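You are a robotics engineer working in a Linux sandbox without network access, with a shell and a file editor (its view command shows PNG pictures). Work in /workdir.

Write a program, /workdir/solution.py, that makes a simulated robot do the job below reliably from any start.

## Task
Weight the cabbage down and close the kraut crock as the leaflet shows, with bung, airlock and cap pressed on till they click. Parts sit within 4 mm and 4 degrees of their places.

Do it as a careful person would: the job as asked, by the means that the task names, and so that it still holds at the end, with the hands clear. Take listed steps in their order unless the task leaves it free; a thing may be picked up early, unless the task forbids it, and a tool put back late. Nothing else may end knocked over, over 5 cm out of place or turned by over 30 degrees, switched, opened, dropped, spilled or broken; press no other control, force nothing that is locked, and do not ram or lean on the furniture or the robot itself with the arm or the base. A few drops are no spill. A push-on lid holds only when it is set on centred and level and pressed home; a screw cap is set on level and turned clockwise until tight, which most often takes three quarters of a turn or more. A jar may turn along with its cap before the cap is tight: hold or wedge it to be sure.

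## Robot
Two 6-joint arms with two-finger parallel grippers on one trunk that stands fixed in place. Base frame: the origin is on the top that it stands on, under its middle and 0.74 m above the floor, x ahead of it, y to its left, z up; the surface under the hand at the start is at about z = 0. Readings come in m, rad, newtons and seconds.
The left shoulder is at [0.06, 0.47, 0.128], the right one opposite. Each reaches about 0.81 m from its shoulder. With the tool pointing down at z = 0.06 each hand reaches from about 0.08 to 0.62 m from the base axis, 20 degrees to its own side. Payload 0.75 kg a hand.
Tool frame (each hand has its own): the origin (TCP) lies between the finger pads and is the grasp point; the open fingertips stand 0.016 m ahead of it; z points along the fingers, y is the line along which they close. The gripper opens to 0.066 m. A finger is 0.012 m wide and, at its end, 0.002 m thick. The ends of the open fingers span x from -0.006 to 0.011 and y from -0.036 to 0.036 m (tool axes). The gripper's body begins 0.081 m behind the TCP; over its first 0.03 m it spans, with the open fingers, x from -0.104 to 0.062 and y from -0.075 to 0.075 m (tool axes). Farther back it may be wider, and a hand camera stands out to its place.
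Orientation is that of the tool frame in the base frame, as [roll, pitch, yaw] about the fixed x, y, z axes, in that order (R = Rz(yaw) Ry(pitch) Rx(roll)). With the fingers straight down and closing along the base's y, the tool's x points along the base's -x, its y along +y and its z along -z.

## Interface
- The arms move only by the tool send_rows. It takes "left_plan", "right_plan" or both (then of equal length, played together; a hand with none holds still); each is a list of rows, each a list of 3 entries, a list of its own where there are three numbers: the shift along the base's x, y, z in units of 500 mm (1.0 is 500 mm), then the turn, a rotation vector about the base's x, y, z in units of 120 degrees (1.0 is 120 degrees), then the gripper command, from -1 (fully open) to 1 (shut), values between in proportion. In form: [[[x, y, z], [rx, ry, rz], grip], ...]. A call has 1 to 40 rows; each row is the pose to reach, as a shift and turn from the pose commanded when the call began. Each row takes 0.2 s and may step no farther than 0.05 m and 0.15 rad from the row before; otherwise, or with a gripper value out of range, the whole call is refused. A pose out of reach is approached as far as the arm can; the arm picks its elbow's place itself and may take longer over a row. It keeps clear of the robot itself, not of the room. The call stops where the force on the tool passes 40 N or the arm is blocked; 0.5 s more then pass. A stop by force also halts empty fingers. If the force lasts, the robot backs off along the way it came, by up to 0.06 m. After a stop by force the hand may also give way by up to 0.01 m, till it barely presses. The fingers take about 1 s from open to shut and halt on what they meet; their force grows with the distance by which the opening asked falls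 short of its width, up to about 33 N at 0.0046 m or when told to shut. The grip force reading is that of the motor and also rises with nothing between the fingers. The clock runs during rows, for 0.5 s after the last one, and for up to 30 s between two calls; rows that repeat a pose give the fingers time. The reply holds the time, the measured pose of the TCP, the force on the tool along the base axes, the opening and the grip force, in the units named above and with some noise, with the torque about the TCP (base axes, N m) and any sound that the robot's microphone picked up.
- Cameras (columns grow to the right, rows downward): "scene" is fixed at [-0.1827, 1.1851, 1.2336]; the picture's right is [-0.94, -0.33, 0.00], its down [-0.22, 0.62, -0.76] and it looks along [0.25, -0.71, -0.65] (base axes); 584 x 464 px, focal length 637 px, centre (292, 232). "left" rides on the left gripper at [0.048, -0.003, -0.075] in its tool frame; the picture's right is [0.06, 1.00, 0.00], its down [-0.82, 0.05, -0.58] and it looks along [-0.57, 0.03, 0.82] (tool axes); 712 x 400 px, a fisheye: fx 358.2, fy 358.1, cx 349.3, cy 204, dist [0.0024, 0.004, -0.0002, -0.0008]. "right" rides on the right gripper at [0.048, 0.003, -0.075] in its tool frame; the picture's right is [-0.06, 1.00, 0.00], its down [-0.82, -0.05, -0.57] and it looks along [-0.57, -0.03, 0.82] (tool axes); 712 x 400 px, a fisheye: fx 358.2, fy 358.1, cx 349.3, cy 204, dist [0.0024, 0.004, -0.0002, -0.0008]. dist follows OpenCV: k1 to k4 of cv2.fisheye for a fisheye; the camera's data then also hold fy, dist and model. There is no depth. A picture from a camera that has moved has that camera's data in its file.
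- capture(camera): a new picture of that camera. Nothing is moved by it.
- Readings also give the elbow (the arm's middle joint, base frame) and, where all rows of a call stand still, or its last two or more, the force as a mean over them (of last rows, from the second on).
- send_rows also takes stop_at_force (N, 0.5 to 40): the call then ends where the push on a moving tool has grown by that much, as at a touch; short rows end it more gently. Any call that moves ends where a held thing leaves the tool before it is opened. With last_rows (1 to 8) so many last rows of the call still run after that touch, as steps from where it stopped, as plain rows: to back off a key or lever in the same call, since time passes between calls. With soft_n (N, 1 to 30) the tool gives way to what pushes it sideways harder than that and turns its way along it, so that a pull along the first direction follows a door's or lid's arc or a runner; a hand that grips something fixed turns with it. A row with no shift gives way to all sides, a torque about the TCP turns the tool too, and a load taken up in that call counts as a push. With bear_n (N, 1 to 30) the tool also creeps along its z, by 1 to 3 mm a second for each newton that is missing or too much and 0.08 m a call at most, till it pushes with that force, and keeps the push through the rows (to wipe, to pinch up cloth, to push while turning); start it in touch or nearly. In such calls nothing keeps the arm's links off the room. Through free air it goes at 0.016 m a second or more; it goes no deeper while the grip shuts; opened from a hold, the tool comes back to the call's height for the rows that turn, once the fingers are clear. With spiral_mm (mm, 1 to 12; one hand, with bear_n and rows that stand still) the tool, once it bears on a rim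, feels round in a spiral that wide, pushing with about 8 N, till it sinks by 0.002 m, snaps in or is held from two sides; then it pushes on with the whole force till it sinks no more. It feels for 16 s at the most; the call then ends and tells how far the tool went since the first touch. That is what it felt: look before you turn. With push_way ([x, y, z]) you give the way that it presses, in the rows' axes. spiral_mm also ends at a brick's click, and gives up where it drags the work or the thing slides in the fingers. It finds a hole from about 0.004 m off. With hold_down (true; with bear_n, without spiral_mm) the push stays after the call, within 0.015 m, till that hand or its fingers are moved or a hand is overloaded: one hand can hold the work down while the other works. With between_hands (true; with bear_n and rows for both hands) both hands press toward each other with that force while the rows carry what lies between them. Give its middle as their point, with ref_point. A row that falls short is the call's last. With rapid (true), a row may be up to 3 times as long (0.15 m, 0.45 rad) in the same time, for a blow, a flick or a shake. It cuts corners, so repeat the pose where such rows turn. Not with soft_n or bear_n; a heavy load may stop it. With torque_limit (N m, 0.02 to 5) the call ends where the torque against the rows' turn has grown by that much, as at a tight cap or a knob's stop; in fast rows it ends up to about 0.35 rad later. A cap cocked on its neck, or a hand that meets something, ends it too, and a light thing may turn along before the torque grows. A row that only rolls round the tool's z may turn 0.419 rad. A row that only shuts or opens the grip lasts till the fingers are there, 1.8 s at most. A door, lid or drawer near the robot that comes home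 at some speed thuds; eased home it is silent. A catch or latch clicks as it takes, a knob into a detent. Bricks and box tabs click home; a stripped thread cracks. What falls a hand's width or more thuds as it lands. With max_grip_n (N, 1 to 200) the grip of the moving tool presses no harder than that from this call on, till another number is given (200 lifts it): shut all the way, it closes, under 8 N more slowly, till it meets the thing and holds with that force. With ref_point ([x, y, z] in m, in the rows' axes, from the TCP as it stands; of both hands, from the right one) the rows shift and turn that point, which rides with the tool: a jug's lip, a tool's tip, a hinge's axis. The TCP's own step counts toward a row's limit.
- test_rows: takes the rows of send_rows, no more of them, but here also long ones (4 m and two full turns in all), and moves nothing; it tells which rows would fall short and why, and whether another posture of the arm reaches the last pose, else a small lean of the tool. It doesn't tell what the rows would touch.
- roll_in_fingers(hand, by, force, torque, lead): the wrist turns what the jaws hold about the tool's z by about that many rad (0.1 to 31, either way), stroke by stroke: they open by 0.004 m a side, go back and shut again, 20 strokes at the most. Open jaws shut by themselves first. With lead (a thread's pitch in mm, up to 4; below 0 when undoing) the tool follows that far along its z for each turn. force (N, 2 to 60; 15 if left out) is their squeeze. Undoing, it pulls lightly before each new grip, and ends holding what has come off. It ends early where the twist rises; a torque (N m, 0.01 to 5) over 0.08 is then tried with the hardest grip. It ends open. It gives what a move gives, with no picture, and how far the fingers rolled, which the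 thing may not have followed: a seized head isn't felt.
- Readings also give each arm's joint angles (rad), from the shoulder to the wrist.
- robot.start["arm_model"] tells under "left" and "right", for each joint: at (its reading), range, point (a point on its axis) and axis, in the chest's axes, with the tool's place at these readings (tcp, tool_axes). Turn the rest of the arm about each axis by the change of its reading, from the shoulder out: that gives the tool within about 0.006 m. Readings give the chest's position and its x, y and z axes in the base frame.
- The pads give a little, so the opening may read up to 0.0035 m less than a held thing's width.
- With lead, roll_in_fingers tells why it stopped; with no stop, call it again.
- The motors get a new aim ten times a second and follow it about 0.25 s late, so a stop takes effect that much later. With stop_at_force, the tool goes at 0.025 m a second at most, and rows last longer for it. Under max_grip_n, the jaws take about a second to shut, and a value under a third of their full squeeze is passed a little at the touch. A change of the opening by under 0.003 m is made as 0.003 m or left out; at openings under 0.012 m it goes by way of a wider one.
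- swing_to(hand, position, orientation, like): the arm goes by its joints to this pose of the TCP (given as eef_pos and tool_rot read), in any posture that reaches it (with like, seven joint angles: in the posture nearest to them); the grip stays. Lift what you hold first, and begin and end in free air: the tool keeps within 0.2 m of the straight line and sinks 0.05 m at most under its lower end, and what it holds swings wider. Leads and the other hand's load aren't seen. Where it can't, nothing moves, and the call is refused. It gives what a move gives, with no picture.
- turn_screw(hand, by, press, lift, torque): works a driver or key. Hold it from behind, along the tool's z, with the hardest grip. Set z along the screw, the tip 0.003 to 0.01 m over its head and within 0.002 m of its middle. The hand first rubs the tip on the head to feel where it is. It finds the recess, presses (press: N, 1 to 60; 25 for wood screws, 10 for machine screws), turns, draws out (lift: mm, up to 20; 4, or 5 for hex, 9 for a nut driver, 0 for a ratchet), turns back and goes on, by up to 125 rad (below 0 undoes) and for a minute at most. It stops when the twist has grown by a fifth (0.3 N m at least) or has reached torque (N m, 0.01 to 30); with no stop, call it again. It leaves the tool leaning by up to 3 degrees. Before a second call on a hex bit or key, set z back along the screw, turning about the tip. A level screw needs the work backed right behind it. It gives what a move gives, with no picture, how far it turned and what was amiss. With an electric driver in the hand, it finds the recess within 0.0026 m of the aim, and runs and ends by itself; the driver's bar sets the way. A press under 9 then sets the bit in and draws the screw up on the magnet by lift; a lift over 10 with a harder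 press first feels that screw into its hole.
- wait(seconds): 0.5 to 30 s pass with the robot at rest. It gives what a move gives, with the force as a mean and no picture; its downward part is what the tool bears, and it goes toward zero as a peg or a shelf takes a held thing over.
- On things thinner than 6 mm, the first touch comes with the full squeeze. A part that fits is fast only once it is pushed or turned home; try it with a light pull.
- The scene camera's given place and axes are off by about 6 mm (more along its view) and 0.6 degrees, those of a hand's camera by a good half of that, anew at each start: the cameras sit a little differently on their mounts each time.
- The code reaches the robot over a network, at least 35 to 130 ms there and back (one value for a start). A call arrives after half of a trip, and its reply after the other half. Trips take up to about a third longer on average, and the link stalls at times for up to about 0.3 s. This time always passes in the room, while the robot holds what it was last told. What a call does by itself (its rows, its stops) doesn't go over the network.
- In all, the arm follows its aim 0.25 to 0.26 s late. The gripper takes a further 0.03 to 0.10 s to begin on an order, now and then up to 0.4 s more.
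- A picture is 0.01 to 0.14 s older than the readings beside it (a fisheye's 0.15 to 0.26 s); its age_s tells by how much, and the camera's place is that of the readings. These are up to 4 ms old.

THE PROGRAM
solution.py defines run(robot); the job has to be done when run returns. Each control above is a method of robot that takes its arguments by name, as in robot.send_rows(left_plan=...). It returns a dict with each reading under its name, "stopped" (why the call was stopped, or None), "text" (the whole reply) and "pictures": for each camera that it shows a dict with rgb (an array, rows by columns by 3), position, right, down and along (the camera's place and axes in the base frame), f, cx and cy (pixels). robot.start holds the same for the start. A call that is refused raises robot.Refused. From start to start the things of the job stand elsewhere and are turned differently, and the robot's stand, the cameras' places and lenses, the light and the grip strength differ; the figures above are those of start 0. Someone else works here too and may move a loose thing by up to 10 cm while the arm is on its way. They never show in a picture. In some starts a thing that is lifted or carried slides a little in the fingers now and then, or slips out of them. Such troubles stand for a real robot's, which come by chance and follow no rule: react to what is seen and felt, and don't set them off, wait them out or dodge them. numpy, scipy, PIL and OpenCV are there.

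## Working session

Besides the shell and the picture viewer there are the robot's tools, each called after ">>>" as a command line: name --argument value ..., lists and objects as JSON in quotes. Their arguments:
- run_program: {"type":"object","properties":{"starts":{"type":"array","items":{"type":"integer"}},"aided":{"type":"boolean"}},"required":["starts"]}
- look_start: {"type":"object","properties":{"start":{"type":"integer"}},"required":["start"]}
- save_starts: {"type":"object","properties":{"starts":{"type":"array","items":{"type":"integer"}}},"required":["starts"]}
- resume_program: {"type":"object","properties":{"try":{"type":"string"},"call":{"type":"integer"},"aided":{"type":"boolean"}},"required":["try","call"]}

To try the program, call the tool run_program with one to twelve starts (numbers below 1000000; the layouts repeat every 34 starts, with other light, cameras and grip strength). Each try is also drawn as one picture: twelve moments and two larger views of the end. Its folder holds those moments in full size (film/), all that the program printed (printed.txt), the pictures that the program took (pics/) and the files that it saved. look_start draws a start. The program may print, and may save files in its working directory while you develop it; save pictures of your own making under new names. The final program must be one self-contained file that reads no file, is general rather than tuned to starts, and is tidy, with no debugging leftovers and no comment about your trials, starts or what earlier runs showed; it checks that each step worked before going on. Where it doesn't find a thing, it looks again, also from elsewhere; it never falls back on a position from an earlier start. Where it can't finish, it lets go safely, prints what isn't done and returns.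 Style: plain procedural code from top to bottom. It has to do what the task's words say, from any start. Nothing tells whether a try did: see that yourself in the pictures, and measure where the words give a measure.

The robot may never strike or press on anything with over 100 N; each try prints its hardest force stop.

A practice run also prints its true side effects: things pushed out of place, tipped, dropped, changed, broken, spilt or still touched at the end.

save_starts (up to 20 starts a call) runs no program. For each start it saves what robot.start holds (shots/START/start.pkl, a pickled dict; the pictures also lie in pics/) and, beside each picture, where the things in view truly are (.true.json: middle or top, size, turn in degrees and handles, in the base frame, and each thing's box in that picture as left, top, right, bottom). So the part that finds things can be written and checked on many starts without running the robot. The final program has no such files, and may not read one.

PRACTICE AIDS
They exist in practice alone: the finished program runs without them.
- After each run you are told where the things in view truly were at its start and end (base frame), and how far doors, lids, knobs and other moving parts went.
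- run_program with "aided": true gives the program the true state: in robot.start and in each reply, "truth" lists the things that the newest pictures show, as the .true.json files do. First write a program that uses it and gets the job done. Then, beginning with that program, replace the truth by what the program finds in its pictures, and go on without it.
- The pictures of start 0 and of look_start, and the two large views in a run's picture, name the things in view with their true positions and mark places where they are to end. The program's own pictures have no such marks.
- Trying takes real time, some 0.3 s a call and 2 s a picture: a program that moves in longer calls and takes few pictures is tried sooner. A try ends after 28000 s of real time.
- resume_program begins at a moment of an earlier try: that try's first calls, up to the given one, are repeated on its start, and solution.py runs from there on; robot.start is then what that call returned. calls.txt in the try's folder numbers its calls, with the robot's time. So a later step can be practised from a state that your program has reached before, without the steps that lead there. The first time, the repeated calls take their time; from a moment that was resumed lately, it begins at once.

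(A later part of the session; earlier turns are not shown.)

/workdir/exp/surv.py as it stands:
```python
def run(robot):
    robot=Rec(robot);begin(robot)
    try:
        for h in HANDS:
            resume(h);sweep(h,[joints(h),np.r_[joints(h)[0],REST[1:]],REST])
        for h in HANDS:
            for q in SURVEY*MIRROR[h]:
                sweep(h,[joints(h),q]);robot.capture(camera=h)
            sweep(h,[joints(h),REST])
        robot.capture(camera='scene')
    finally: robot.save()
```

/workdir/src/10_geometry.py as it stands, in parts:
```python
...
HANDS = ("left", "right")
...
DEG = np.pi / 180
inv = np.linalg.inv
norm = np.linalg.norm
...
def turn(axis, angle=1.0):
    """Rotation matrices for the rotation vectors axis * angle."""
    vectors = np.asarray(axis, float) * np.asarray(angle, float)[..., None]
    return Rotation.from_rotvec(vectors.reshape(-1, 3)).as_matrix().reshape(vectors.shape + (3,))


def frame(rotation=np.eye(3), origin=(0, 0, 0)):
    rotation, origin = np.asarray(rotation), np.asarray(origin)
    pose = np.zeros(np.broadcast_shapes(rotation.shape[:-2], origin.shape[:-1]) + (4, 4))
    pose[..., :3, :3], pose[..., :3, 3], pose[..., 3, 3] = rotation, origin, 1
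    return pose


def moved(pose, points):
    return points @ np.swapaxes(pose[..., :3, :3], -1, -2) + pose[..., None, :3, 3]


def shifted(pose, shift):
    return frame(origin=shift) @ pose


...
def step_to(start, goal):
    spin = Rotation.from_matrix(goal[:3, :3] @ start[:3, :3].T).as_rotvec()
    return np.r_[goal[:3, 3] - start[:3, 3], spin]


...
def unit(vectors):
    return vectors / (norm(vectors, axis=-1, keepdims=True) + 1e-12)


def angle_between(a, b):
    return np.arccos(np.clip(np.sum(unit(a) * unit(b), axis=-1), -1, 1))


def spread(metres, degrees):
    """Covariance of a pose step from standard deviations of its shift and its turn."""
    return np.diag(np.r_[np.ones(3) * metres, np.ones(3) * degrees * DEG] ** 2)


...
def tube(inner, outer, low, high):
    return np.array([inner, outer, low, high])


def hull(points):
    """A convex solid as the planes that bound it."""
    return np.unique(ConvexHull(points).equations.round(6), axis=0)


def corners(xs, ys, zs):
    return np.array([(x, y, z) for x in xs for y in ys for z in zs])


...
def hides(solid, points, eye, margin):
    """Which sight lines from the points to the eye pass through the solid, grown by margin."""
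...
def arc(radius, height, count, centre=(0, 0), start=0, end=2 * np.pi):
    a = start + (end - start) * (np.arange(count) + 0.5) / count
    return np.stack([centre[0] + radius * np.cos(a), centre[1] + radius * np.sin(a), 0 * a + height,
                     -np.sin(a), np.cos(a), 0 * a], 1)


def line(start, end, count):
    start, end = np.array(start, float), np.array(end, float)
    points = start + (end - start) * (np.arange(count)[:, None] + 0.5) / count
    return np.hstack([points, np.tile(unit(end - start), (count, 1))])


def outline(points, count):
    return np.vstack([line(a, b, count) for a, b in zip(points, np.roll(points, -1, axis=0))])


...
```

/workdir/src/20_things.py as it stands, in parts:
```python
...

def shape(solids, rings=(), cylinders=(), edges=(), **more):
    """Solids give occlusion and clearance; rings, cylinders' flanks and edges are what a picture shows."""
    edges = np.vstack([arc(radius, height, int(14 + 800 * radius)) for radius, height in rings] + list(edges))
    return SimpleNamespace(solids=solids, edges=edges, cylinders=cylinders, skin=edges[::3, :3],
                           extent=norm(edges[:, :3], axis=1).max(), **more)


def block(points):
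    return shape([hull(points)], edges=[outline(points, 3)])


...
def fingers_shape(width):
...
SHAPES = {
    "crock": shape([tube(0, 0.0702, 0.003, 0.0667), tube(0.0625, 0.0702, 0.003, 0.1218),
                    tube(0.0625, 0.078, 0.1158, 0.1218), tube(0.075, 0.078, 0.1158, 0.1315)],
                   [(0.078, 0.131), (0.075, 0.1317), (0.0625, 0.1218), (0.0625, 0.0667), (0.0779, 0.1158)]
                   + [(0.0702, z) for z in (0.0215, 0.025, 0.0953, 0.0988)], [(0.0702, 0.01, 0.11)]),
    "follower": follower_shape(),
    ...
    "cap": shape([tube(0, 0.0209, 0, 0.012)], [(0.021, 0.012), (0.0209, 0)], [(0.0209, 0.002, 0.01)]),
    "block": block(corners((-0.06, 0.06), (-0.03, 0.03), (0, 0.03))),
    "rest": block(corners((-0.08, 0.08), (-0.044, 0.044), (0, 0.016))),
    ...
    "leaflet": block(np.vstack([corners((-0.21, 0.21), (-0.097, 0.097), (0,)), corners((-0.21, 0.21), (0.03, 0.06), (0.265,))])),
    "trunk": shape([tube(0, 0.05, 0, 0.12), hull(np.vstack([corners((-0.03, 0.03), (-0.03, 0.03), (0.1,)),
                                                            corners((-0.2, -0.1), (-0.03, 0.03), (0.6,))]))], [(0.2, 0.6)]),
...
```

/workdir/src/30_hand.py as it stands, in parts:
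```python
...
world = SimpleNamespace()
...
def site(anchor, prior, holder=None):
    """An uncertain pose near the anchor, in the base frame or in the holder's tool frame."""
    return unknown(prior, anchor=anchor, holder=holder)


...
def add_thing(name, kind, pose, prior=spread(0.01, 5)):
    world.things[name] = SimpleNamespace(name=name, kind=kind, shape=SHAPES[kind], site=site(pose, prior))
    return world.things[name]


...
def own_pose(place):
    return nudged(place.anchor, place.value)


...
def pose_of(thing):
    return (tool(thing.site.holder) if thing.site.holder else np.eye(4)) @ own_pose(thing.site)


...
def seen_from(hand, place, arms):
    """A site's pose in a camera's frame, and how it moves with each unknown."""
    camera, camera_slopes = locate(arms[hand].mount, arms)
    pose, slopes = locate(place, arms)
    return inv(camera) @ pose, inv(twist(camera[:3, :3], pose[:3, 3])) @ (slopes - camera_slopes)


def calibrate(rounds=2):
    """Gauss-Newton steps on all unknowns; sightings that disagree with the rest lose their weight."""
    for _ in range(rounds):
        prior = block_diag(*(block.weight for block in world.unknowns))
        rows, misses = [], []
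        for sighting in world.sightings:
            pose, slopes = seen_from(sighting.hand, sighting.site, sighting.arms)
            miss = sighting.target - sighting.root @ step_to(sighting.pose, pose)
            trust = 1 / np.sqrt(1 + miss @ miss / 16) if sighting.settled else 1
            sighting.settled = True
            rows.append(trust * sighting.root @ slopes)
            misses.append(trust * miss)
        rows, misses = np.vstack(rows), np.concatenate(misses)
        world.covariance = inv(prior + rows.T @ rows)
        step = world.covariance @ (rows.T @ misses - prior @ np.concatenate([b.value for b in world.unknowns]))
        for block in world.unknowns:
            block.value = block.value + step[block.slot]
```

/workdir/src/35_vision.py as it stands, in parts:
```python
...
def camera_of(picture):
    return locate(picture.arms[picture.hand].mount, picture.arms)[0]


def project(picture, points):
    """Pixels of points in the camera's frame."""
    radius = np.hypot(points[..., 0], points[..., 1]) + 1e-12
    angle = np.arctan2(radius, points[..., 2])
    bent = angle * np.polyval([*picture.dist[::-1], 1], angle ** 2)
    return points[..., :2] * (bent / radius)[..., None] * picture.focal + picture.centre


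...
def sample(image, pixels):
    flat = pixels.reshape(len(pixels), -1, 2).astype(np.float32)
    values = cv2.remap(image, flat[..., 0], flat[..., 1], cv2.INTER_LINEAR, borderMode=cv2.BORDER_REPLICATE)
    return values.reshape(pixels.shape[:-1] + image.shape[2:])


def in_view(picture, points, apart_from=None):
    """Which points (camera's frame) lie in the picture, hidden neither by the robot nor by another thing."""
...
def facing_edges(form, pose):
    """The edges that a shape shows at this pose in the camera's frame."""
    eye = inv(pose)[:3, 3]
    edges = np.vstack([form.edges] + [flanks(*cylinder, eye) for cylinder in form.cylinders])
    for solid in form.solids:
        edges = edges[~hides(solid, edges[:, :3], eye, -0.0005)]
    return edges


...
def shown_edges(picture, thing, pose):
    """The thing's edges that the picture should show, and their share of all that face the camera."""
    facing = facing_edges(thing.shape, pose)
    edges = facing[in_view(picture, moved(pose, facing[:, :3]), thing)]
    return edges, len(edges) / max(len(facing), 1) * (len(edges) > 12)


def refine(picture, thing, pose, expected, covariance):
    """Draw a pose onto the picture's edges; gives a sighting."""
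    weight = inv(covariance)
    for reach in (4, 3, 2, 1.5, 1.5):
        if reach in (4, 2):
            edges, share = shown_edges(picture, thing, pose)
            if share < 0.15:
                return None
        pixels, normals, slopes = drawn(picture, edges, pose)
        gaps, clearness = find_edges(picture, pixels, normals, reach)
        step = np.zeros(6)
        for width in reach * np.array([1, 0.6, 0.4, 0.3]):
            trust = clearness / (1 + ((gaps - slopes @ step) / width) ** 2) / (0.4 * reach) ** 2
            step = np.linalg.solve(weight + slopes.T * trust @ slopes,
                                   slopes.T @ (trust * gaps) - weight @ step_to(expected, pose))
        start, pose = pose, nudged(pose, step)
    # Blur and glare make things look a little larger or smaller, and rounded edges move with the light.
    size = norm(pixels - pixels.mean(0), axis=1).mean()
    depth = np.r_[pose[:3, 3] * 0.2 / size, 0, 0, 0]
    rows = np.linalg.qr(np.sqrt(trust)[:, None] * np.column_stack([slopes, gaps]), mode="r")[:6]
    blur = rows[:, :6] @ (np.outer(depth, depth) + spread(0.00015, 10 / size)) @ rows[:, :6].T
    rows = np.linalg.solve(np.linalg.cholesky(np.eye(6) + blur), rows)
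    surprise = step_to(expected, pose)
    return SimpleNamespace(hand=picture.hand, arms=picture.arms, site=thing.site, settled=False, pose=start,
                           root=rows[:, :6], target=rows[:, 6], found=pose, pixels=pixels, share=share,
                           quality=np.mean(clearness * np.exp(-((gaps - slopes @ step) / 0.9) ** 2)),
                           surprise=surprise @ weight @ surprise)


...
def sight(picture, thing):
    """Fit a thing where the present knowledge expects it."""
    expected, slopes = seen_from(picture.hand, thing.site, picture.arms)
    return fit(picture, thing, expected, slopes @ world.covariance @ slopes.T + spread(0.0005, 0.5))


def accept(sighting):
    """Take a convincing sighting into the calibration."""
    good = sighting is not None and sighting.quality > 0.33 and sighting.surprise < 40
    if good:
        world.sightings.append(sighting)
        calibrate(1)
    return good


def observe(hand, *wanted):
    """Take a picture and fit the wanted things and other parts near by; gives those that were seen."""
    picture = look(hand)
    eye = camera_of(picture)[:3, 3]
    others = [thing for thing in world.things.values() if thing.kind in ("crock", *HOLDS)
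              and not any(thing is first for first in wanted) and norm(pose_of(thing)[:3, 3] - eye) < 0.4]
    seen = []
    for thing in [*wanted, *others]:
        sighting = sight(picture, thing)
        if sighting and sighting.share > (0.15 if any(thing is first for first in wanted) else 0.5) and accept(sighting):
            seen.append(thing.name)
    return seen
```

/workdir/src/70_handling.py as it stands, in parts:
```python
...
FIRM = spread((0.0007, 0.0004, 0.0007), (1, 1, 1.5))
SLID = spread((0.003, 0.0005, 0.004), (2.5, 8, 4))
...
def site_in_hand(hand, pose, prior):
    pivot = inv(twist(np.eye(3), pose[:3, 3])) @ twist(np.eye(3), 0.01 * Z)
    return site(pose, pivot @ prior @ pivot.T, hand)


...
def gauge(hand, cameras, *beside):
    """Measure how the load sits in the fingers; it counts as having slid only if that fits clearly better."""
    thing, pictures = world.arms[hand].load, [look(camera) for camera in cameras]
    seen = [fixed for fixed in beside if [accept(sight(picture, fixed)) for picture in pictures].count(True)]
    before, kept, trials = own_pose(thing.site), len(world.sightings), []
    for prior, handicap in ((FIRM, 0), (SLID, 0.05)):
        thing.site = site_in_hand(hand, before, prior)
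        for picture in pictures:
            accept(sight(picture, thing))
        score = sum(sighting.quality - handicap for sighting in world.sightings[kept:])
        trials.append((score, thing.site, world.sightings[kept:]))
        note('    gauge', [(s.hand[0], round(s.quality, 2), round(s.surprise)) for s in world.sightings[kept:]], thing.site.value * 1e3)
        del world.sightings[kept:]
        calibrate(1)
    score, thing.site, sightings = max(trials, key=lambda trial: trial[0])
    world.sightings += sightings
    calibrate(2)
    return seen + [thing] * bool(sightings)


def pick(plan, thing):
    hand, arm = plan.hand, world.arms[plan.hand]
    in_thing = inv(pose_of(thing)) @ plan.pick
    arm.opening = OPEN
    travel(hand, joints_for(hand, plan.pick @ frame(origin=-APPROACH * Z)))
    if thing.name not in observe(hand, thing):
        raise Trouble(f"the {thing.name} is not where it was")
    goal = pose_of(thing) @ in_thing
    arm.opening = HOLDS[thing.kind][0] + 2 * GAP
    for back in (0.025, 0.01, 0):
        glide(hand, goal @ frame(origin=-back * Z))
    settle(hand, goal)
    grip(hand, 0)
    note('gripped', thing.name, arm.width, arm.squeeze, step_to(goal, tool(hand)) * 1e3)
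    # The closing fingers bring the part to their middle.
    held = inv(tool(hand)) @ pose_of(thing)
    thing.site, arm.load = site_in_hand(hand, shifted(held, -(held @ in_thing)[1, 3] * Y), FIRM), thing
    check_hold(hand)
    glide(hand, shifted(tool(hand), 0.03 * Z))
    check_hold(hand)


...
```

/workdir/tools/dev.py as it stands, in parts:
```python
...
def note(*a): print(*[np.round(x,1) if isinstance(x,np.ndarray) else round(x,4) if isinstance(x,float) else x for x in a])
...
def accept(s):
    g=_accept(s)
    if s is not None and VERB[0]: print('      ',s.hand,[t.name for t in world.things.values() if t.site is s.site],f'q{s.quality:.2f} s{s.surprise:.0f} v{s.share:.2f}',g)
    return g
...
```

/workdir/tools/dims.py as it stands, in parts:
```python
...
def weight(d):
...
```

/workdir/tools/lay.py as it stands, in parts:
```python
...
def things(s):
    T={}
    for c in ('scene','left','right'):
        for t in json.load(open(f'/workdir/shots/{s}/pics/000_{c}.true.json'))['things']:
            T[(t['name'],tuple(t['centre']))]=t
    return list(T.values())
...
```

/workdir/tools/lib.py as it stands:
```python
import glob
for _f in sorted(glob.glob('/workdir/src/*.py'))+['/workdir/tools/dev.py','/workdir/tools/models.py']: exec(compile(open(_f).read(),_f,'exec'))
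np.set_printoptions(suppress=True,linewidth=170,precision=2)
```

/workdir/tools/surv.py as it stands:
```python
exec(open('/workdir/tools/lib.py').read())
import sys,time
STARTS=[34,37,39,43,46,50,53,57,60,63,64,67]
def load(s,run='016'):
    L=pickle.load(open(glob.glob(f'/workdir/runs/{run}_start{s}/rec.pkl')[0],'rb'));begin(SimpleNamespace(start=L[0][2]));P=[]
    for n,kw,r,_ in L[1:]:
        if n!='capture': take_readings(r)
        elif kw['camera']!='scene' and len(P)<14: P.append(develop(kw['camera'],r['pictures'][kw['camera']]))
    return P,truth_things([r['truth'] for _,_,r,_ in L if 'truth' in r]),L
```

View /workdir/view/m.jpg

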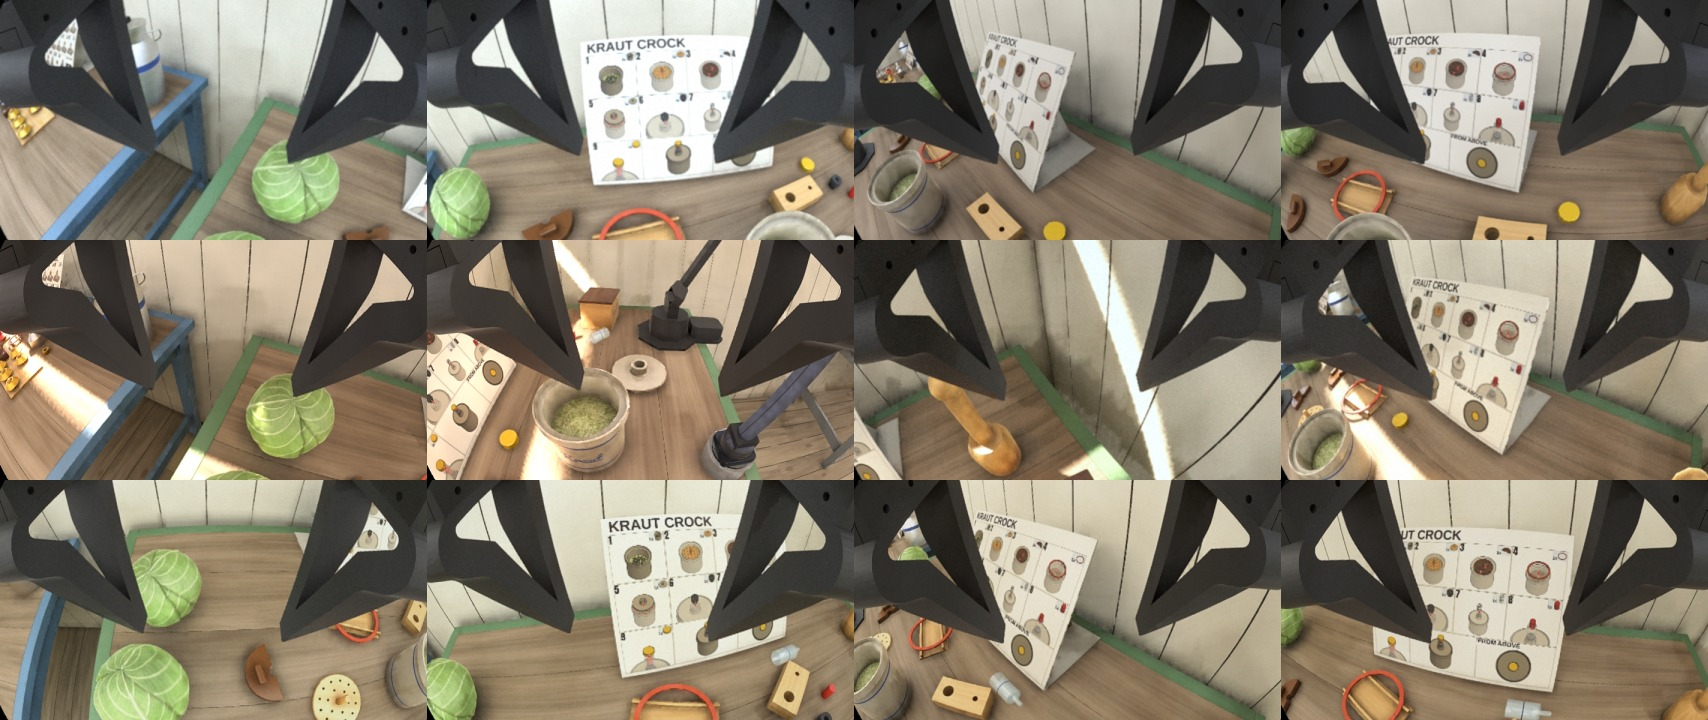

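```bash
cd /workdir && sed -n '/^def overlay/,$p' tools/models.py; cat >> tools/surv.py <<'E'
PARTS=('crock','lid','gasket','follower','cap','float','weight1','weight2','bung','airlock')
def cal(s,run='016'):
    P,T,L=load(s,run)
    for h in HANDS:
        p=[p for p in P if p.hand==h][0];accept(sight(p,SimpleNamespace(name='fingers',kind='fingers',shape=fingers_shape(p.arms[h].width),site=site(np.eye(4),spread(1e-4,0.05),h))))
    for n,(k,X_) in T.items(): add_thing(n,k,X_,spread([.0005,.0005,.0003],[.1,.1,.5]))
    for n in PARTS:
        for p in P:
            if n in T and norm(camera_of(p)[:3,3]-T[n][1][:3,3])<0.6:
                x=sight(p,world.things[n])
                if x and x.share>.5 and x.quality>.42: accept(x)
    calibrate(3);return P,T,L
def crop(p,t,size=200,draw=True,pose=None):
    pose=inv(camera_of(p))@pose_of(t) if pose is None else pose;e=facing_edges(t.shape,pose);px=project(p,moved(pose,e[:,:3]));c=(px.min(0)+px.max(0))/2;r=np.ptp(px,axis=0).max()*.62+6;k=size/2/r
    M=np.array([[-k,0,size/2+k*c[0]],[0,-k,size/2+k*c[1]]]);im=cv2.warpAffine(np.ascontiguousarray(p.rgb[...,::-1]),M,(size,size),flags=cv2.INTER_CUBIC)
    if draw:
        for u in px@M[:,:2].T+M[:,2]: cv2.circle(im,tuple(np.round(u*8).astype(int)),7,(255,255,0),-1,cv2.LINE_AA,3)
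    return im
def best_views(P,t,n=2):
    sc=[]
    for p in P:
        pose=inv(camera_of(p))@pose_of(t);sc.append(shown_edges(p,t,pose)[1]-norm(pose[:3,3]))
    return [P[k] for k in np.argsort(sc)[::-1][:n]]
E
export OMP_NUM_THREADS=1 OPENBLAS_NUM_THREADS=1; python - <<'E'
exec(open('/workdir/tools/surv.py').read())
rows=[]
for s in (37,50):
    t0=time.time();P,T,L=cal(s);print(len(world.sightings),time.time()-t0,list(T))
    for k in (0,1): rows.append(np.hstack([crop(best_views(P,world.things[n])[k],world.things[n],240) for n in('block','rest','salt box','tamper','cabbage1','leaflet')]))
cv2.imwrite('view/m.jpg',np.vstack(rows[:3]),[1,92])
E
```

```text
def overlay(p,pix,half=None,s=2,col=(0,255,0)):
    im=cv2.resize(np.ascontiguousarray(p.rgb[:,:,::-1]),None,fx=s,fy=s,interpolation=cv2.INTER_CUBIC)
    for u in pix: cv2.circle(im,tuple(np.round(((u+.5)*s-.5)*16).astype(int)),11,col,-1,cv2.LINE_AA,4)
    if half:
        c=(pix.min(0)+pix.max(0))/2;x=int(np.clip(c[0]-half,0,712-2*half)*s);y=int(np.clip(c[1]-half,0,400-2*half)*s);n=int(2*half*s);im=im[y:y+n,x:x+n]
    return np.ascontiguousarray(im[::-1,::-1])
def sheet(ims,cols,out='/workdir/view/m.jpg',size=None):
    if size: ims=[cv2.resize(i,(size,size*i.shape[0]//i.shape[1]),interpolation=cv2.INTER_AREA) for i in ims]
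    ims=list(ims)
    while len(ims)%cols: ims.append(ims[0]*0)
    cv2.imwrite(out,np.vstack([np.hstack(ims[i:i+cols]) for i in range(0,len(ims),cols)]),[1,92])
31 2.5248100757598877 ['crock', 'follower', 'weight1', 'weight2', 'gasket', 'lid', 'float', 'bung', 'airlock', 'cap', 'rest', 'block', 'leaflet', 'cabbage1', 'cabbage2', 'salt box', 'tamper']Traceback (most recent call last):
  File "<stdin>", line 5, in <module>
  File "<string>", line 23, in crop
    return umr_minimum(a, axis, None, out, keepdims, initial, where)
ValueError: zero-size array to reduction operation minimum which has no identity
```

View /workdir/view/m.jpg

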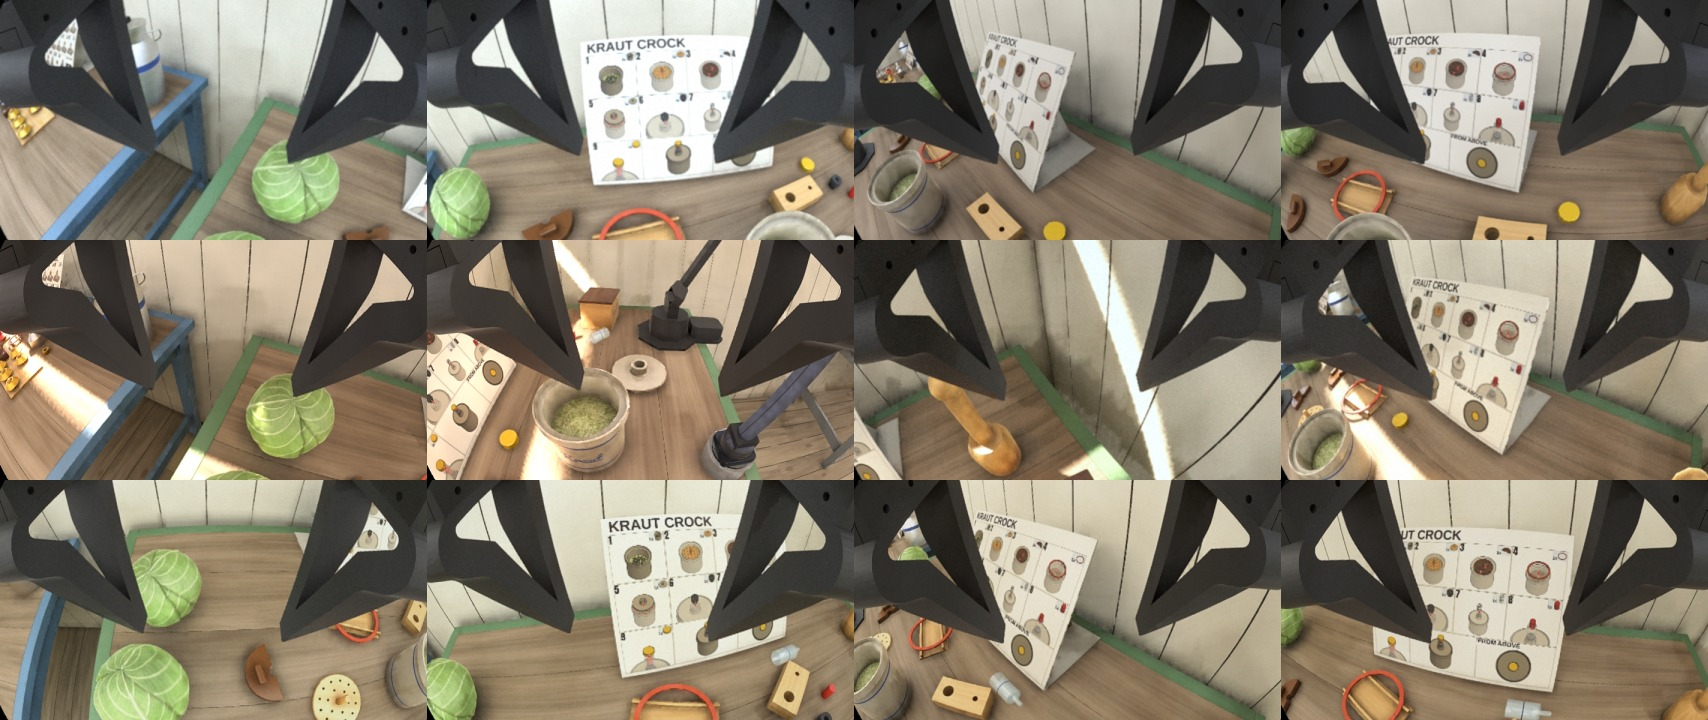

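```bash
cd /workdir && python - <<'E'
s=open('src/20_things.py').read()
s=s.replace('''def block(points):
    return shape([hull(points)], edges=[outline(points, 3)])
''','''def box_shape(half_x, half_y, low, high, count=10, **more):
    top = corners((-half_x, half_x), (-half_y, half_y), (high,))[[0, 1, 3, 2]]
    bottom = top - (high - low) * Z
    edges = [outline(top, count), outline(bottom, count)] + [line(a, b, count // 2) for a, b in zip(bottom, top)]
    return shape([hull(np.vstack([top, bottom]))], edges=edges, **more)


def leaflet_shape():
    board = np.array([(-0.21, -0.0965, 0.002), (0.21, -0.0965, 0.002), (0.21, 0.038, 0.265), (-0.21, 0.038, 0.265)])
    return shape([hull(np.vstack([board, corners((-0.21, 0.21), (0.0965,), (0,))]))], edges=[outline(board, 30)])
''')
a=s.index('    "block": block(');b=s.index('    "trunk":')
s=s[:a]+'''    "block": box_shape(0.06, 0.03, 0, 0.03),
    "rest": box_shape(0.08, 0.0435, 0, 0.016),
    "salt box": box_shape(0.069, 0.059, 0, 0.11),
    "tamper": shape([tube(0, 0.04, 0, 0.11), tube(0, 0.022, 0, 0.253)], [(0.04, 0), (0.022, 0.253)],[(0.04,0,.1),(0.015,.1,.25)]),
    "cabbage": shape([tube(0, 0.078, 0, 0.137)], [(0.078, 0.137),(0.078,0.068)]),
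    "leaflet": leaflet_shape(),
'''+s[b:]
open('src/20_things.py','w').write(s)
E
export OMP_NUM_THREADS=1 OPENBLAS_NUM_THREADS=1; python - <<'E'
exec(open('/workdir/tools/surv.py').read())
rows=[]
for s,k in ((37,0),(50,0),(46,1)):
    P,T,L=cal(s)
    rows.append(np.hstack([crop(best_views(P,world.things[n])[k],world.things[n],250) for n in('block','rest','salt box','tamper','cabbage1','leaflet')]))
cv2.imwrite('view/m.jpg',np.vstack(rows),[1,92]);print('ok')
for t in L[-1][2]['truth']:
    if t['name'] in('cabbage','pickling salt box'): print(t)
E
```

```text
ok
{'name': 'cabbage', 'centre': [0.3, 0.565, 0.068], 'size': [0.155, 0.147, 0.137], 'yaw': -70.0, 'tilt': 0, 'foot_top_z': [0.0, 0.137]}
{'name': 'pickling salt box', 'centre': [0.3, -0.55, 0.055], 'size': [0.138, 0.118, 0.11], 'yaw': -98.0, 'tilt': 0, 'foot_top_z': [0.0, 0.11]}
{'name': 'cabbage', 'centre': [0.5, 0.545, 0.068], 'size': [0.155, 0.147, 0.137], 'yaw': 50.0, 'tilt': 0, 'foot_top_z': [0.0, 0.137]}
```

View /workdir/view/m.jpg

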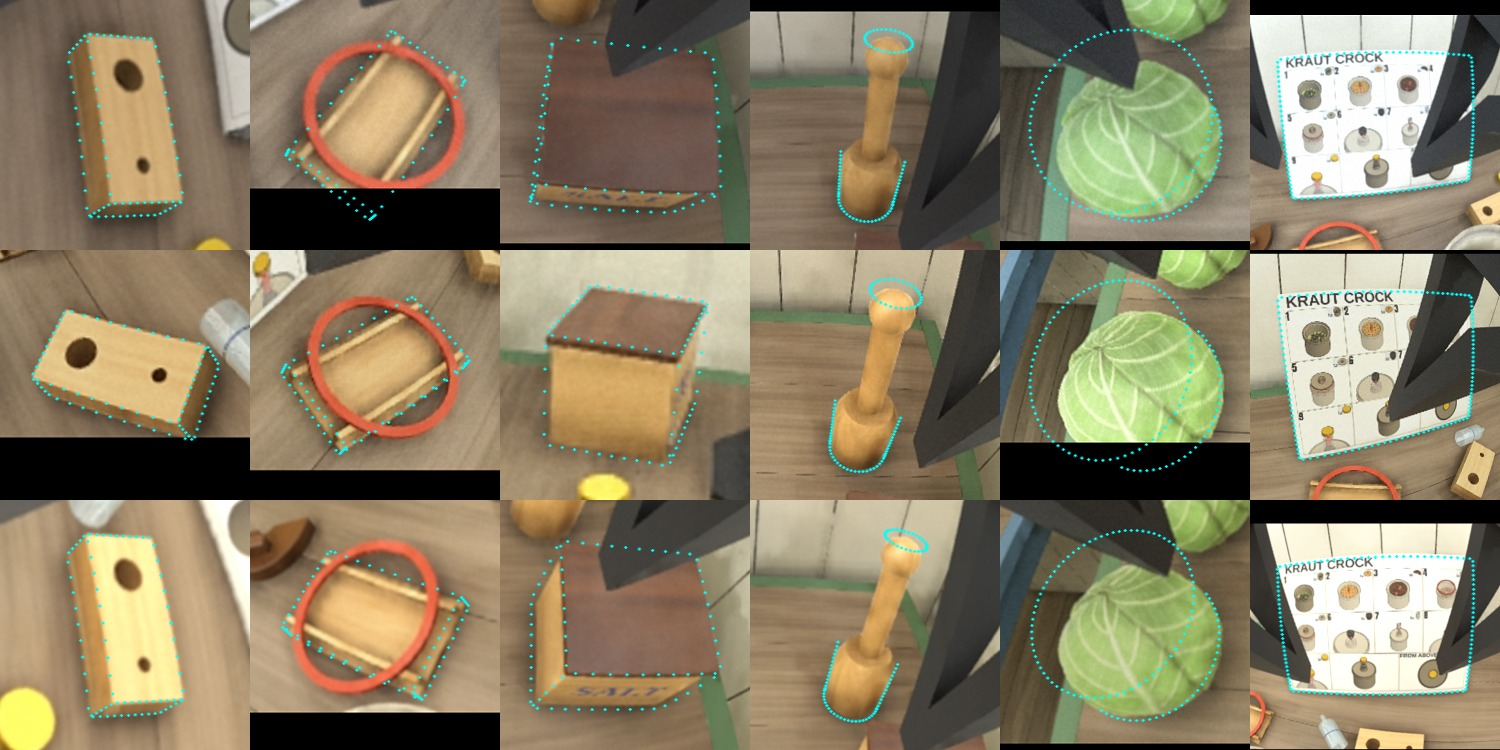

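```bash
cd /workdir && python - <<'E'
s=open('src/20_things.py').read()
a=s.index('def box_shape');b=s.index('def leaflet_shape')
s=s[:a]+'''def box(half_x, half_y, low, high):
    return hull(corners((-half_x, half_x), (-half_y, half_y), (low, high)))


def box_edges(half_x, half_y, low, high):
    top = corners((-half_x, half_x), (-half_y, half_y), (high,))[[0, 1, 3, 2]]
    bottom = top - (high - low) * Z
    return [outline(top, 12), outline(bottom, 12)] + [line(a, b, int(200 * (high - low)) + 1) for a, b in zip(bottom, top)]


'''+s[b:]
a=s.index('    "block": box_shape(');b=s.index('    "leaflet":')
s=s[:a]+'''    "block": shape([box(0.06, 0.03, 0, 0.03)], edges=box_edges(0.06, 0.03, 0, 0.03)),
    "rest": shape([box(0.08, 0.0435, 0, 0.005), box(0.08, 0.039, 0, 0.0158)], edges=box_edges(0.08, 0.0435, 0, 0.005)[:2]
                  + [line((-0.078, y, 0.0158), (0.078, y, 0.0158), 14) for y in (-0.038, -0.032, 0.032, 0.038)]),
    "salt box": shape([box(0.065, 0.055, 0, 0.11), box(0.069, 0.059, 0.102, 0.11)],
                      edges=box_edges(0.065, 0.055, 0, 0.102)[1:] + box_edges(0.069, 0.059, 0.102, 0.11)[:2]),
    "tamper": shape([tube(0, 0.04, 0, 0.08), tube(0, 0.0155, 0, 0.25), tube(0, 0.02, 0.215, 0.25)], [(0.04, 0.002)],
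                    [(0.04, 0.005, 0.04), (0.04, 0.04, 0.065), (0.0158, 0.1, 0.15), (0.0158, 0.15, 0.205)],
                    balls=[(0.022, 0.231)], size=0.253),
    "cabbage": shape([hull(0.07 * Z + (0.079, 0.079, 0.07) * Rotation.create_group("I").apply(unit(X + 0.3 * Y + 0.1 * Z)))],
                     balls=[(0.0725, 0.068)], size=0.14),
'''+s[b:]
a=s.index('def shape(');b=s.index('def box(')
s=s[:a]+'''def shape(solids, rings=(), cylinders=(), edges=(), balls=(), size=0):
    """Solids give occlusion and clearance; rings, edges and the silhouettes of cylinders and balls show in a picture."""
    edges = np.vstack([np.zeros((0, 6)), *(arc(radius, height, int(14 + 800 * radius)) for radius, height in rings), *edges])
    return SimpleNamespace(solids=solids, edges=edges, cylinders=cylinders, balls=balls, skin=edges[::3, :3],
                           extent=norm(edges[:, :3], axis=1).max(initial=size))


'''+s[b:]
open('src/20_things.py','w').write(s)
s=open('src/10_geometry.py').read()
s+='''

def horizon(radius, height, eye):
    """The silhouette of a ball."""
    way = eye - height * Z
    ring = arc(radius * np.sqrt(max(1 - radius ** 2 / (way @ way), 0)), radius ** 2 / norm(way), int(14 + 800 * radius))
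    rotation = turn(unit(np.cross(Z, way)), angle_between(Z, way))
    return np.hstack([ring[:, :3] @ rotation.T + height * Z, ring[:, 3:] @ rotation.T])
'''
open('src/10_geometry.py','w').write(s)
s=open('src/35_vision.py').read()
s=s.replace('''        edges = edges[~hides(solid, edges[:, :3], eye, -0.0005)]
    return edges''','''        edges = edges[~hides(solid, edges[:, :3], eye, -0.0005)]
    return np.vstack([edges] + [horizon(*ball, eye) for ball in form.balls])''')
open('src/35_vision.py','w').write(s)
E
cat > tools/col.py <<'E'
exec(open('/workdir/tools/surv.py').read())
def disc(r0,r1,z,c=(0,0)): return np.vstack([arc(r,z,12,c)[:,:3] for r in np.linspace(r0,r1,3)])
BODY={'crock':disc(.005,.045,.0667),'lid':disc(.035,.06,.0126),'gasket':disc(.067,.0685,.002),'follower':disc(.015,.052,.007),'cap':disc(.002,.014,.012),'float':disc(.001,.005,.02),
'weight':np.vstack([arc(r,.018,12,start=.3,end=2.8)[:,:3] for r in(.02,.035,.048)]),'bung':disc(.002,.009,.02),'airlock':np.vstack([disc(.002,.009,z) for z in(.04,.06,.07)]),
'block':corners(np.linspace(-.05,.05,6),(-.02,.02),(.03,)),'rest':corners(np.linspace(-.04,.04,6),(-.02,0,.02),(.005,)),'salt box':corners(np.linspace(-.05,.05,6),(-.04,0,.04),(.11,)),
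'tamper':disc(.005,.02,.045),'cabbage':disc(.005,.045,.068),'leaflet':np.array([(x,-.0965+.1345*u,.265*u) for x in np.linspace(-.19,.19,8) for u in np.linspace(.1,.9,6)])}
G=corners(np.arange(0.05,.62,.01),np.arange(-.62,.62,.01),(0,))
D={}
for s in STARTS:
    P,T,L=cal(s)
    for i,p in enumerate(P):
        C=inv(camera_of(p));lg=np.log(cv2.GaussianBlur(p.rgb.astype(np.float32),(0,0),.8)+8);g=moved(C,G);g=g[norm(g,axis=1)<.65];v=in_view(p,g)
        if v.sum()<100: continue
        tb=sample(lg,project(p,g[v])[:,None])[:,0];ref=np.median(tb,0);D.setdefault('table',[]).append((s,tb[::20]-ref));D.setdefault('ref',[]).append((s,ref[None]))
        for n,t in world.things.items():
            if t.kind in BODY:
                b=moved(C@pose_of(t),BODY[t.kind]);v=in_view(p,b,t)
                if v.mean()>.7 and norm(b.mean(0))<.62: D.setdefault(t.kind,[]).append((s,sample(lg,project(p,b[v])[:,None])[:,0]-ref))
M=np.array([[1,-1,0],[0,1,-1],[1/3,1/3,1/3]])
pickle.dump(D,open('/tmp/col.pkl','wb'))
for k,l in D.items():
    m=np.array([np.median(x@M.T,0) for _,x in l]) if k!='table' else np.vstack([x@M.T for _,x in l]);q=np.percentile(m,[3,50,97],axis=0)
    print(f'{k:9s}{len(l):4d} {len(set(s for s,_ in l)):3d}  rg',q[:,0],' gb',q[:,1],' lum',q[:,2])
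E
export OMP_NUM_THREADS=1 OPENBLAS_NUM_THREADS=1; python tools/col.py
```

```text
table     168  12  rg [-0.04 -0.    0.04]  gb [-0.05 -0.    0.04]  lum [-0.36 -0.    0.18]
ref       168  12  rg [0.09 0.17 0.23]  gb [0.15 0.25 0.31]  lum [4.6  4.83 5.09]
cabbage    72  12  rg [-0.31 -0.28 -0.22]  gb [0.15 0.18 0.23]  lum [0.21 0.29 0.36]
follower   36  12  rg [-0.12  0.01  0.07]  gb [0.05 0.15 0.19]  lum [0.31 0.38 0.46]
weight     60  12  rg [0.08 0.23 0.28]  gb [-0.03  0.18  0.29]  lum [-0.52 -0.42  0.07]
rest       43  12  rg [0.04 0.07 0.09]  gb [0.14 0.21 0.25]  lum [0.06 0.21 0.33]
leaflet    22  11  rg [-0.17 -0.13 -0.11]  gb [-0.18 -0.13 -0.11]  lum [0.5  0.59 0.65]
float      40  12  rg [0.09 0.93 1.03]  gb [-0.17  0.02  0.08]  lum [-0.71 -0.29  0.51]
bung       43  12  rg [-0.15 -0.13 -0.07]  gb [-0.22 -0.2  -0.16]  lum [-1.03 -0.63 -0.4 ]
airlock    39  12  rg [-0.22 -0.2  -0.17]  gb [-0.24 -0.2  -0.17]  lum [0.34 0.5  0.6 ]
block      29  12  rg [-0.2   0.02  0.05]  gb [-0.22  0.15  0.22]  lum [0.29 0.39 0.71]
crock      67  12  rg [-0.17 -0.14 -0.06]  gb [-0.07  0.01  0.18]  lum [0.04 0.18 0.31]
tamper     37  12  rg [0.09 0.1  0.12]  gb [0.26 0.28 0.32]  lum [0.07 0.15 0.23]
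cap        40  11  rg [-0.11  0.02  0.05]  gb [0.59 1.02 1.15]  lum [0.06 0.15 0.29]
salt box   24  12  rg [0.08 0.11 0.13]  gb [-0.07 -0.04  0.03]  lum [-0.4  -0.32 -0.17]
gasket     31  12  rg [0.21 0.63 0.68]  gb [-0.01  0.11  0.14]  lum [-0.2  -0.07  0.3 ]
lid        19  10  rg [-0.13 -0.1  -0.07]  gb [-0.11 -0.08 -0.05]  lum [0.32 0.4  0.46]
```

```bash
cd /workdir && python - <<'E'
s=open('src/30_hand.py').read()
a=s.index('def calibrate(')
s=s[:a]+'''def residual(sighting):
    """By how many standard deviations a sighting differs from what is known, and the slopes of that."""
    pose, slopes = seen_from(sighting.hand, sighting.site, sighting.arms)
    return sighting.target - sighting.root @ step_to(sighting.pose, pose), sighting.root @ slopes


def correct(step):
    for block in world.unknowns:
        block.value = block.value + step[block.slot]


def take_in(sighting):
    """One Kalman step for a new sighting."""
    miss, slopes = residual(sighting)
    gain = world.covariance @ slopes.T @ inv(slopes @ world.covariance @ slopes.T + np.eye(6))
    world.covariance = world.covariance - gain @ (slopes @ world.covariance)
    world.sightings.append(sighting)
    correct(gain @ miss)


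def calibrate():
    """A Gauss-Newton step on all unknowns; sightings that disagree with the rest lose their weight."""
    if world.sightings:
        misses, slopes = map(np.array, zip(*map(residual, world.sightings)))
        trust = 1 / np.sqrt(1 + np.sum(misses ** 2, 1, keepdims=True) / 16)
        misses, slopes = np.concatenate(trust * misses), np.concatenate(trust[..., None] * slopes)
        prior = block_diag(*(block.weight for block in world.unknowns))
        world.covariance = inv(prior + slopes.T @ slopes)
        correct(world.covariance @ (slopes.T @ misses - prior @ np.concatenate([block.value for block in world.unknowns])))
'''
open('src/30_hand.py','w').write(s)
s=open('src/35_vision.py').read()
s=s.replace("site=thing.site, settled=False, pose=start,","site=thing.site, pose=start,")
s=s.replace('''        world.sightings.append(sighting)
        calibrate(1)
    return good
''','''        take_in(sighting)
    return good


def rehearse(thing, pictures):
    """How well the thing at its present site fits each picture; what is known stays as it was."""
    kept, covariance, values = len(world.sightings), world.covariance, [block.value for block in world.unknowns]
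    sightings = (sight(picture, thing) for picture in pictures)
    qualities = np.array([sighting.quality if accept(sighting) else 0.2 for sighting in sightings])
    world.sightings, world.covariance = world.sightings[:kept], covariance
    for block, value in zip(world.unknowns, values):
        block.value = value
    return qualities
''')
s=s.replace('''            seen.append(thing.name)
    return seen''','''            seen.append(thing.name)
    calibrate()
    return seen''')
open('src/35_vision.py','w').write(s)
s=open('src/70_handling.py').read()
a=s.index('    before, kept, trials');b=s.index('def pick(')
s=s[:a]+'''    before, trials = own_pose(thing.site), []
    for prior, handicap in ((FIRM, 0), (SLID, 0.05)):
        thing.site = site_in_hand(hand, before, prior)
        trials.append((rehearse(thing, pictures).mean() - handicap, thing.site))
    thing.site = max(trials, key=lambda trial: trial[0])[1]
    seen += [thing] * any([accept(sight(picture, thing)) for picture in pictures])
    calibrate()
    note('    gauge', [round(t[0], 2) for t in trials], thing.site.value * 1e3)
    return seen


'''+s[b:]
open('src/70_handling.py','w').write(s)
s=open('tools/surv.py').read().replace("calibrate(3);","calibrate();calibrate();")
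open('tools/surv.py','w').write(s)
E
cat > src/50_find.py <<'E'


# ---------------------------------------------------------------- finding the things

# Postures of the left arm, high over the table, whose pictures cover its half; the right arm mirrors them.
SURVEY = np.array([[0.4, -0.5, 1.7, 0, 1.95, 0], [-0.1, -0.25, 1.45, -0.15, 1.9, 0.5], [-0.45, -0.6, 1.85, 0, 2, -0.3],
                   [-0.8, -0.1, 1.3, 0.15, 1.9, -0.4], [-1.1, -0.15, 1.35, -0.15, 1.95, 0.3],
                   [-1.35, -0.6, 1.85, 0, 2, 0.3], [-0.8, -0.5, 1.7, 0.2, 1.95, -0.3]])
MIRROR = {"left": 1, "right": np.array([-1, 1, 1, -1, 1, -1])}

CELL = 0.005
TABLE = corners(np.arange(-0.06, 0.76, CELL), np.arange(-0.85, 0.85, CELL), (0,)).reshape(164, -1, 3)


def signs(tint, middle, radii, tilts=(0,), period=0):
    return SimpleNamespace(tint=np.array(tint), middle=np.array(middle), radii=radii, tilts=tilts, period=period)


# What gives a thing away: a patch whose colour differs from the table's by this tint (log of red over green, of green
# over blue and of brightness), with its middle and its radii; the tilts it may rest at; the turn after which it looks alike.
SIGNS = {"crock": signs((-0.14, 0.02, 0.18), (0, 0, 0.07), (0, 0.05)),
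         "lid": signs((-0.1, -0.08, 0.4), (0, 0, 0.013), (0, 0.068)),
         "gasket": signs((0.63, 0.11, -0.07), (0, 0, 0.003), (0.062, 0.074)),
         "follower": signs((0.01, 0.15, 0.38), (0, 0, 0.007), (0, 0.055), period=60),
         "cabbage": signs((-0.28, 0.18, 0.29), (0, 0, 0.068), (0, 0.07)),
         "leaflet": signs((-0.13, -0.13, 0.59), (0, -0.06, 0.07), (0, 0.1), period=360),
         "tamper": signs((0.1, 0.28, 0.15), (0, 0, 0.045), (0, 0.04)),
         "salt box": signs((0.11, -0.04, -0.32), (0, 0, 0.11), (0, 0.06), period=180),
         "block": signs((0.02, 0.15, 0.39), (0, 0, 0.03), (0, 0.035), period=180),
         "rest": signs((0.07, 0.21, 0.21), (0, 0, 0.005), (0, 0.05), period=180),
         "weight": signs((0.23, 0.18, -0.42), (0, 0.028, 0.016), (0, 0.03), period=360),
         "cap": signs((0.02, 1.0, 0.15), (0, 0, 0.008), (0, 0.02)),
         "float": signs((0.9, 0.02, -0.29), (0, 0, 0.018), (0, 0.012), (0, 90)),
         "bung": signs((-0.13, -0.2, -0.63), (0, 0, 0.017), (0, 0.015), (0, 180, 70, 90)),
         "airlock": signs((-0.2, -0.2, 0.45), (0, 0, 0.052), (0, 0.02), (90,))}


def colours_at(picture, points):
    """Colours that the picture shows at points near its camera, and which of them it shows."""
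    points = moved(inv(camera_of(picture)), points)
    shown = (norm(points, axis=-1) < 0.65) & (points[..., 2] > 0.1)
    shown[shown] = in_view(picture, points[shown])
    logs = np.log(sample(cv2.GaussianBlur(picture.rgb, (0, 0), 1), project(picture, points)) + 8.0)
    return logs @ np.array([[1, 0, 1 / 3], [-1, 1, 1 / 3], [0, -1, 1 / 3]]), shown


def spots_of(kind, height, pictures):
    """Places at this height where the pictures agree on a patch like the kind's, with their strength, best first."""
    (inner, outer), tint = SIGNS[kind].radii, SIGNS[kind].tint * (1, 1, 0.25)
    total, views = np.zeros((2, *TABLE.shape[:2]))
    for picture in pictures:
        colours, shown = colours_at(picture, TABLE + height * Z)
        if shown.sum() > 200:
            off = (colours - np.median(colours[shown], 0)) * (1, 1, 0.25) - tint
            total += shown * np.exp(-3 * np.sum(off ** 2, -1) / (tint @ tint))
            views += shown
    reach = np.arange(-int(outer / CELL) - 5, int(outer / CELL) + 6) * CELL
    radius = np.hypot(reach[:, None], reach)
    patch, around = (inner <= radius) & (radius <= outer), (outer + CELL < radius) & (radius < reach[-1])
    strength = cv2.filter2D(total / (views + 0.3), -1, patch / patch.sum() - 0.7 * around / around.sum())
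    peaks = (strength >= cv2.dilate(strength, np.ones((len(reach) // 2, len(reach) // 2)))) & (strength > 0.03)
    return sorted(zip(strength[peaks], TABLE[peaks]), key=lambda pair: -pair[0])


def resting_poses(kind, tilt, floor):
    """The poses in which the kind may rest at this tilt, with its patch over the origin."""
    period = 360 if tilt % 180 else SIGNS[kind].period
    poses = frame(turn(Z, np.arange(0, period + 1e-3 * (period == 0), 15) * DEG) @ turn(Y, tilt * DEG))
    poses[:, :2, 3] = -(poses[:, :3, :3] @ SIGNS[kind].middle)[:, :2]
    poses[:, 2, 3] = floor - (moved(poses[0], SHAPES[kind].edges[:, :3])[:, 2].min() if tilt else 0)
    return poses


def best_views(thing, pictures):
    """The pictures that show a fair part of the thing, those that show it best first."""
    merits = []
    for picture in pictures:
        pose = inv(camera_of(picture)) @ pose_of(thing)
        share = shown_edges(picture, thing, pose)[1] if norm(pose[:3, 3]) < 0.75 else 0
        merits.append((share > 0.3) * share / norm(pose[:3, 3]))
    return [pictures[k] for k in np.argsort(merits)[::-1] if merits[k] > 0]


def find(name, kind, pictures, floor=0):
    """Look for a thing that rests at this height; enters it and tells whether it was found."""
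    world.things.pop(name, None)
    tilts, doubt = SIGNS[kind].tilts, 0.006 + 0.25 * SIGNS[kind].radii[1]
    spots = spots_of(kind, moved(resting_poses(kind, tilts[0], floor)[0], SIGNS[kind].middle[None])[0, 2], pictures)
    thing = add_thing(name, kind, frame(), spread((doubt, doubt, 0.0005), (0.4, 0.4, 7)))
    trials = []
    for strength, spot in spots[:5]:
        if trials and max(trial[0] for trial in trials) > 0.7 + 0.4 * strength:
            break
        for tilt in tilts:
            poses = shifted(resting_poses(kind, tilt, floor), spot)
            thing.site.anchor = poses[0]
            views, firsts = best_views(thing, pictures)[:3], []
            for thing.site.anchor in poses if views else ():
                firsts.append(rehearse(thing, views[:1])[0])
            for thing.site.anchor in poses[np.argsort(firsts)[::-1][:3]] if views else ():
                qualities = rehearse(thing, views)
                trials.append(((qualities.sum() + 0.1) / (len(views) + 0.3) + 0.4 * strength, thing.site.anchor, qualities, strength))
    trials.sort(key=lambda trial: -trial[0])
    world.trials = trials
    if not trials or trials[0][0] < 0.45:
        del world.things[name]
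        return False
    thing.site.anchor = trials[0][1]
    for picture in best_views(thing, pictures)[:6]:
        accept(sight(picture, thing))
    calibrate()
    return True
E
cat > tools/det.py <<'E'
exec(open('/workdir/tools/surv.py').read())
ORDER=['crock','lid','gasket','follower','cabbage1','cabbage2','leaflet','tamper','salt box','block','rest','weight1','weight2','cap','float','bung','airlock']
V='-v' in sys.argv
for s in [a for a in sys.argv[1:] if a!='-v']:
    run,s=s.split(':') if ':' in s else ('016',s)
    P,T,L=load(int(s),run);t0=time.time();o=f'{s}:'
    for h in HANDS:
        p=[p for p in P if p.hand==h][0];accept(sight(p,SimpleNamespace(name='fingers',kind='fingers',shape=fingers_shape(p.arms[h].width),site=site(np.eye(4),spread(1e-4,0.05),h))))
    res={}
    for n in ORDER:
        k=n.rstrip('12');t1=time.time();ok=find(n,k,P,0.016*(k=='gasket'));tr=world.trials
        far=[t for t in tr if norm(t[1][:3,3]-tr[0][1][:3,3])>0.07] if tr else []
        res[n]=(ok,tr[0] if tr else None,far[0][0] if far else 0,time.time()-t1)
    for n,(ok,b,second,dt) in res.items():
        k=n.rstrip('12');e=a=-1
        if ok:
            Q=pose_of(world.things[n]);c=[X_ for kk,X_ in T.values() if kk==k]
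            if c:
                X_=min(c,key=lambda X_:norm(X_[:3,3]-Q[:3,3]));e=norm((X_-Q)[:2,3])*1e3;per=SIGNS[k].period
                a=angle_between(X_[:3,2],Q[:3,2])/DEG if not per else abs((step_to(X_,Q)[5]/DEG+per/2)%per-per/2)
        bad=not ok or e>8 or a>8
        if V or bad: o+=f"\n   {'!!' if bad else '  '} {n:9s} err {e:.0f}mm {a:.0f}deg "+(f"score {b[0]:.2f} q{b[2]} col {b[3]:.2f} second {second:.2f} {dt:.1f}s" if b else '')
    print(o,f' [{time.time()-t0:.0f}s]',flush=True)
E
export OMP_NUM_THREADS=1 OPENBLAS_NUM_THREADS=1; python tools/det.py 37 -v
```

```text
Traceback (most recent call last):
  File "/workdir/tools/det.py", line 11, in <module>
    k=n.rstrip('12');t1=time.time();ok=find(n,k,P,0.016*(k=='gasket'));tr=world.trials
                                       ~~~~^^^^^^^^^^^^^^^^^^^^^^^^^^^
  File "/workdir/src/50_find.py", line 97, in find
    views, firsts = best_views(thing, pictures)[:3], []
                    ~~~~~~~~~~^^^^^^^^^^^^^^^^^
  File "<string>", line 30, in best_views
TypeError: 'types.SimpleNamespace' object is not iterable
```

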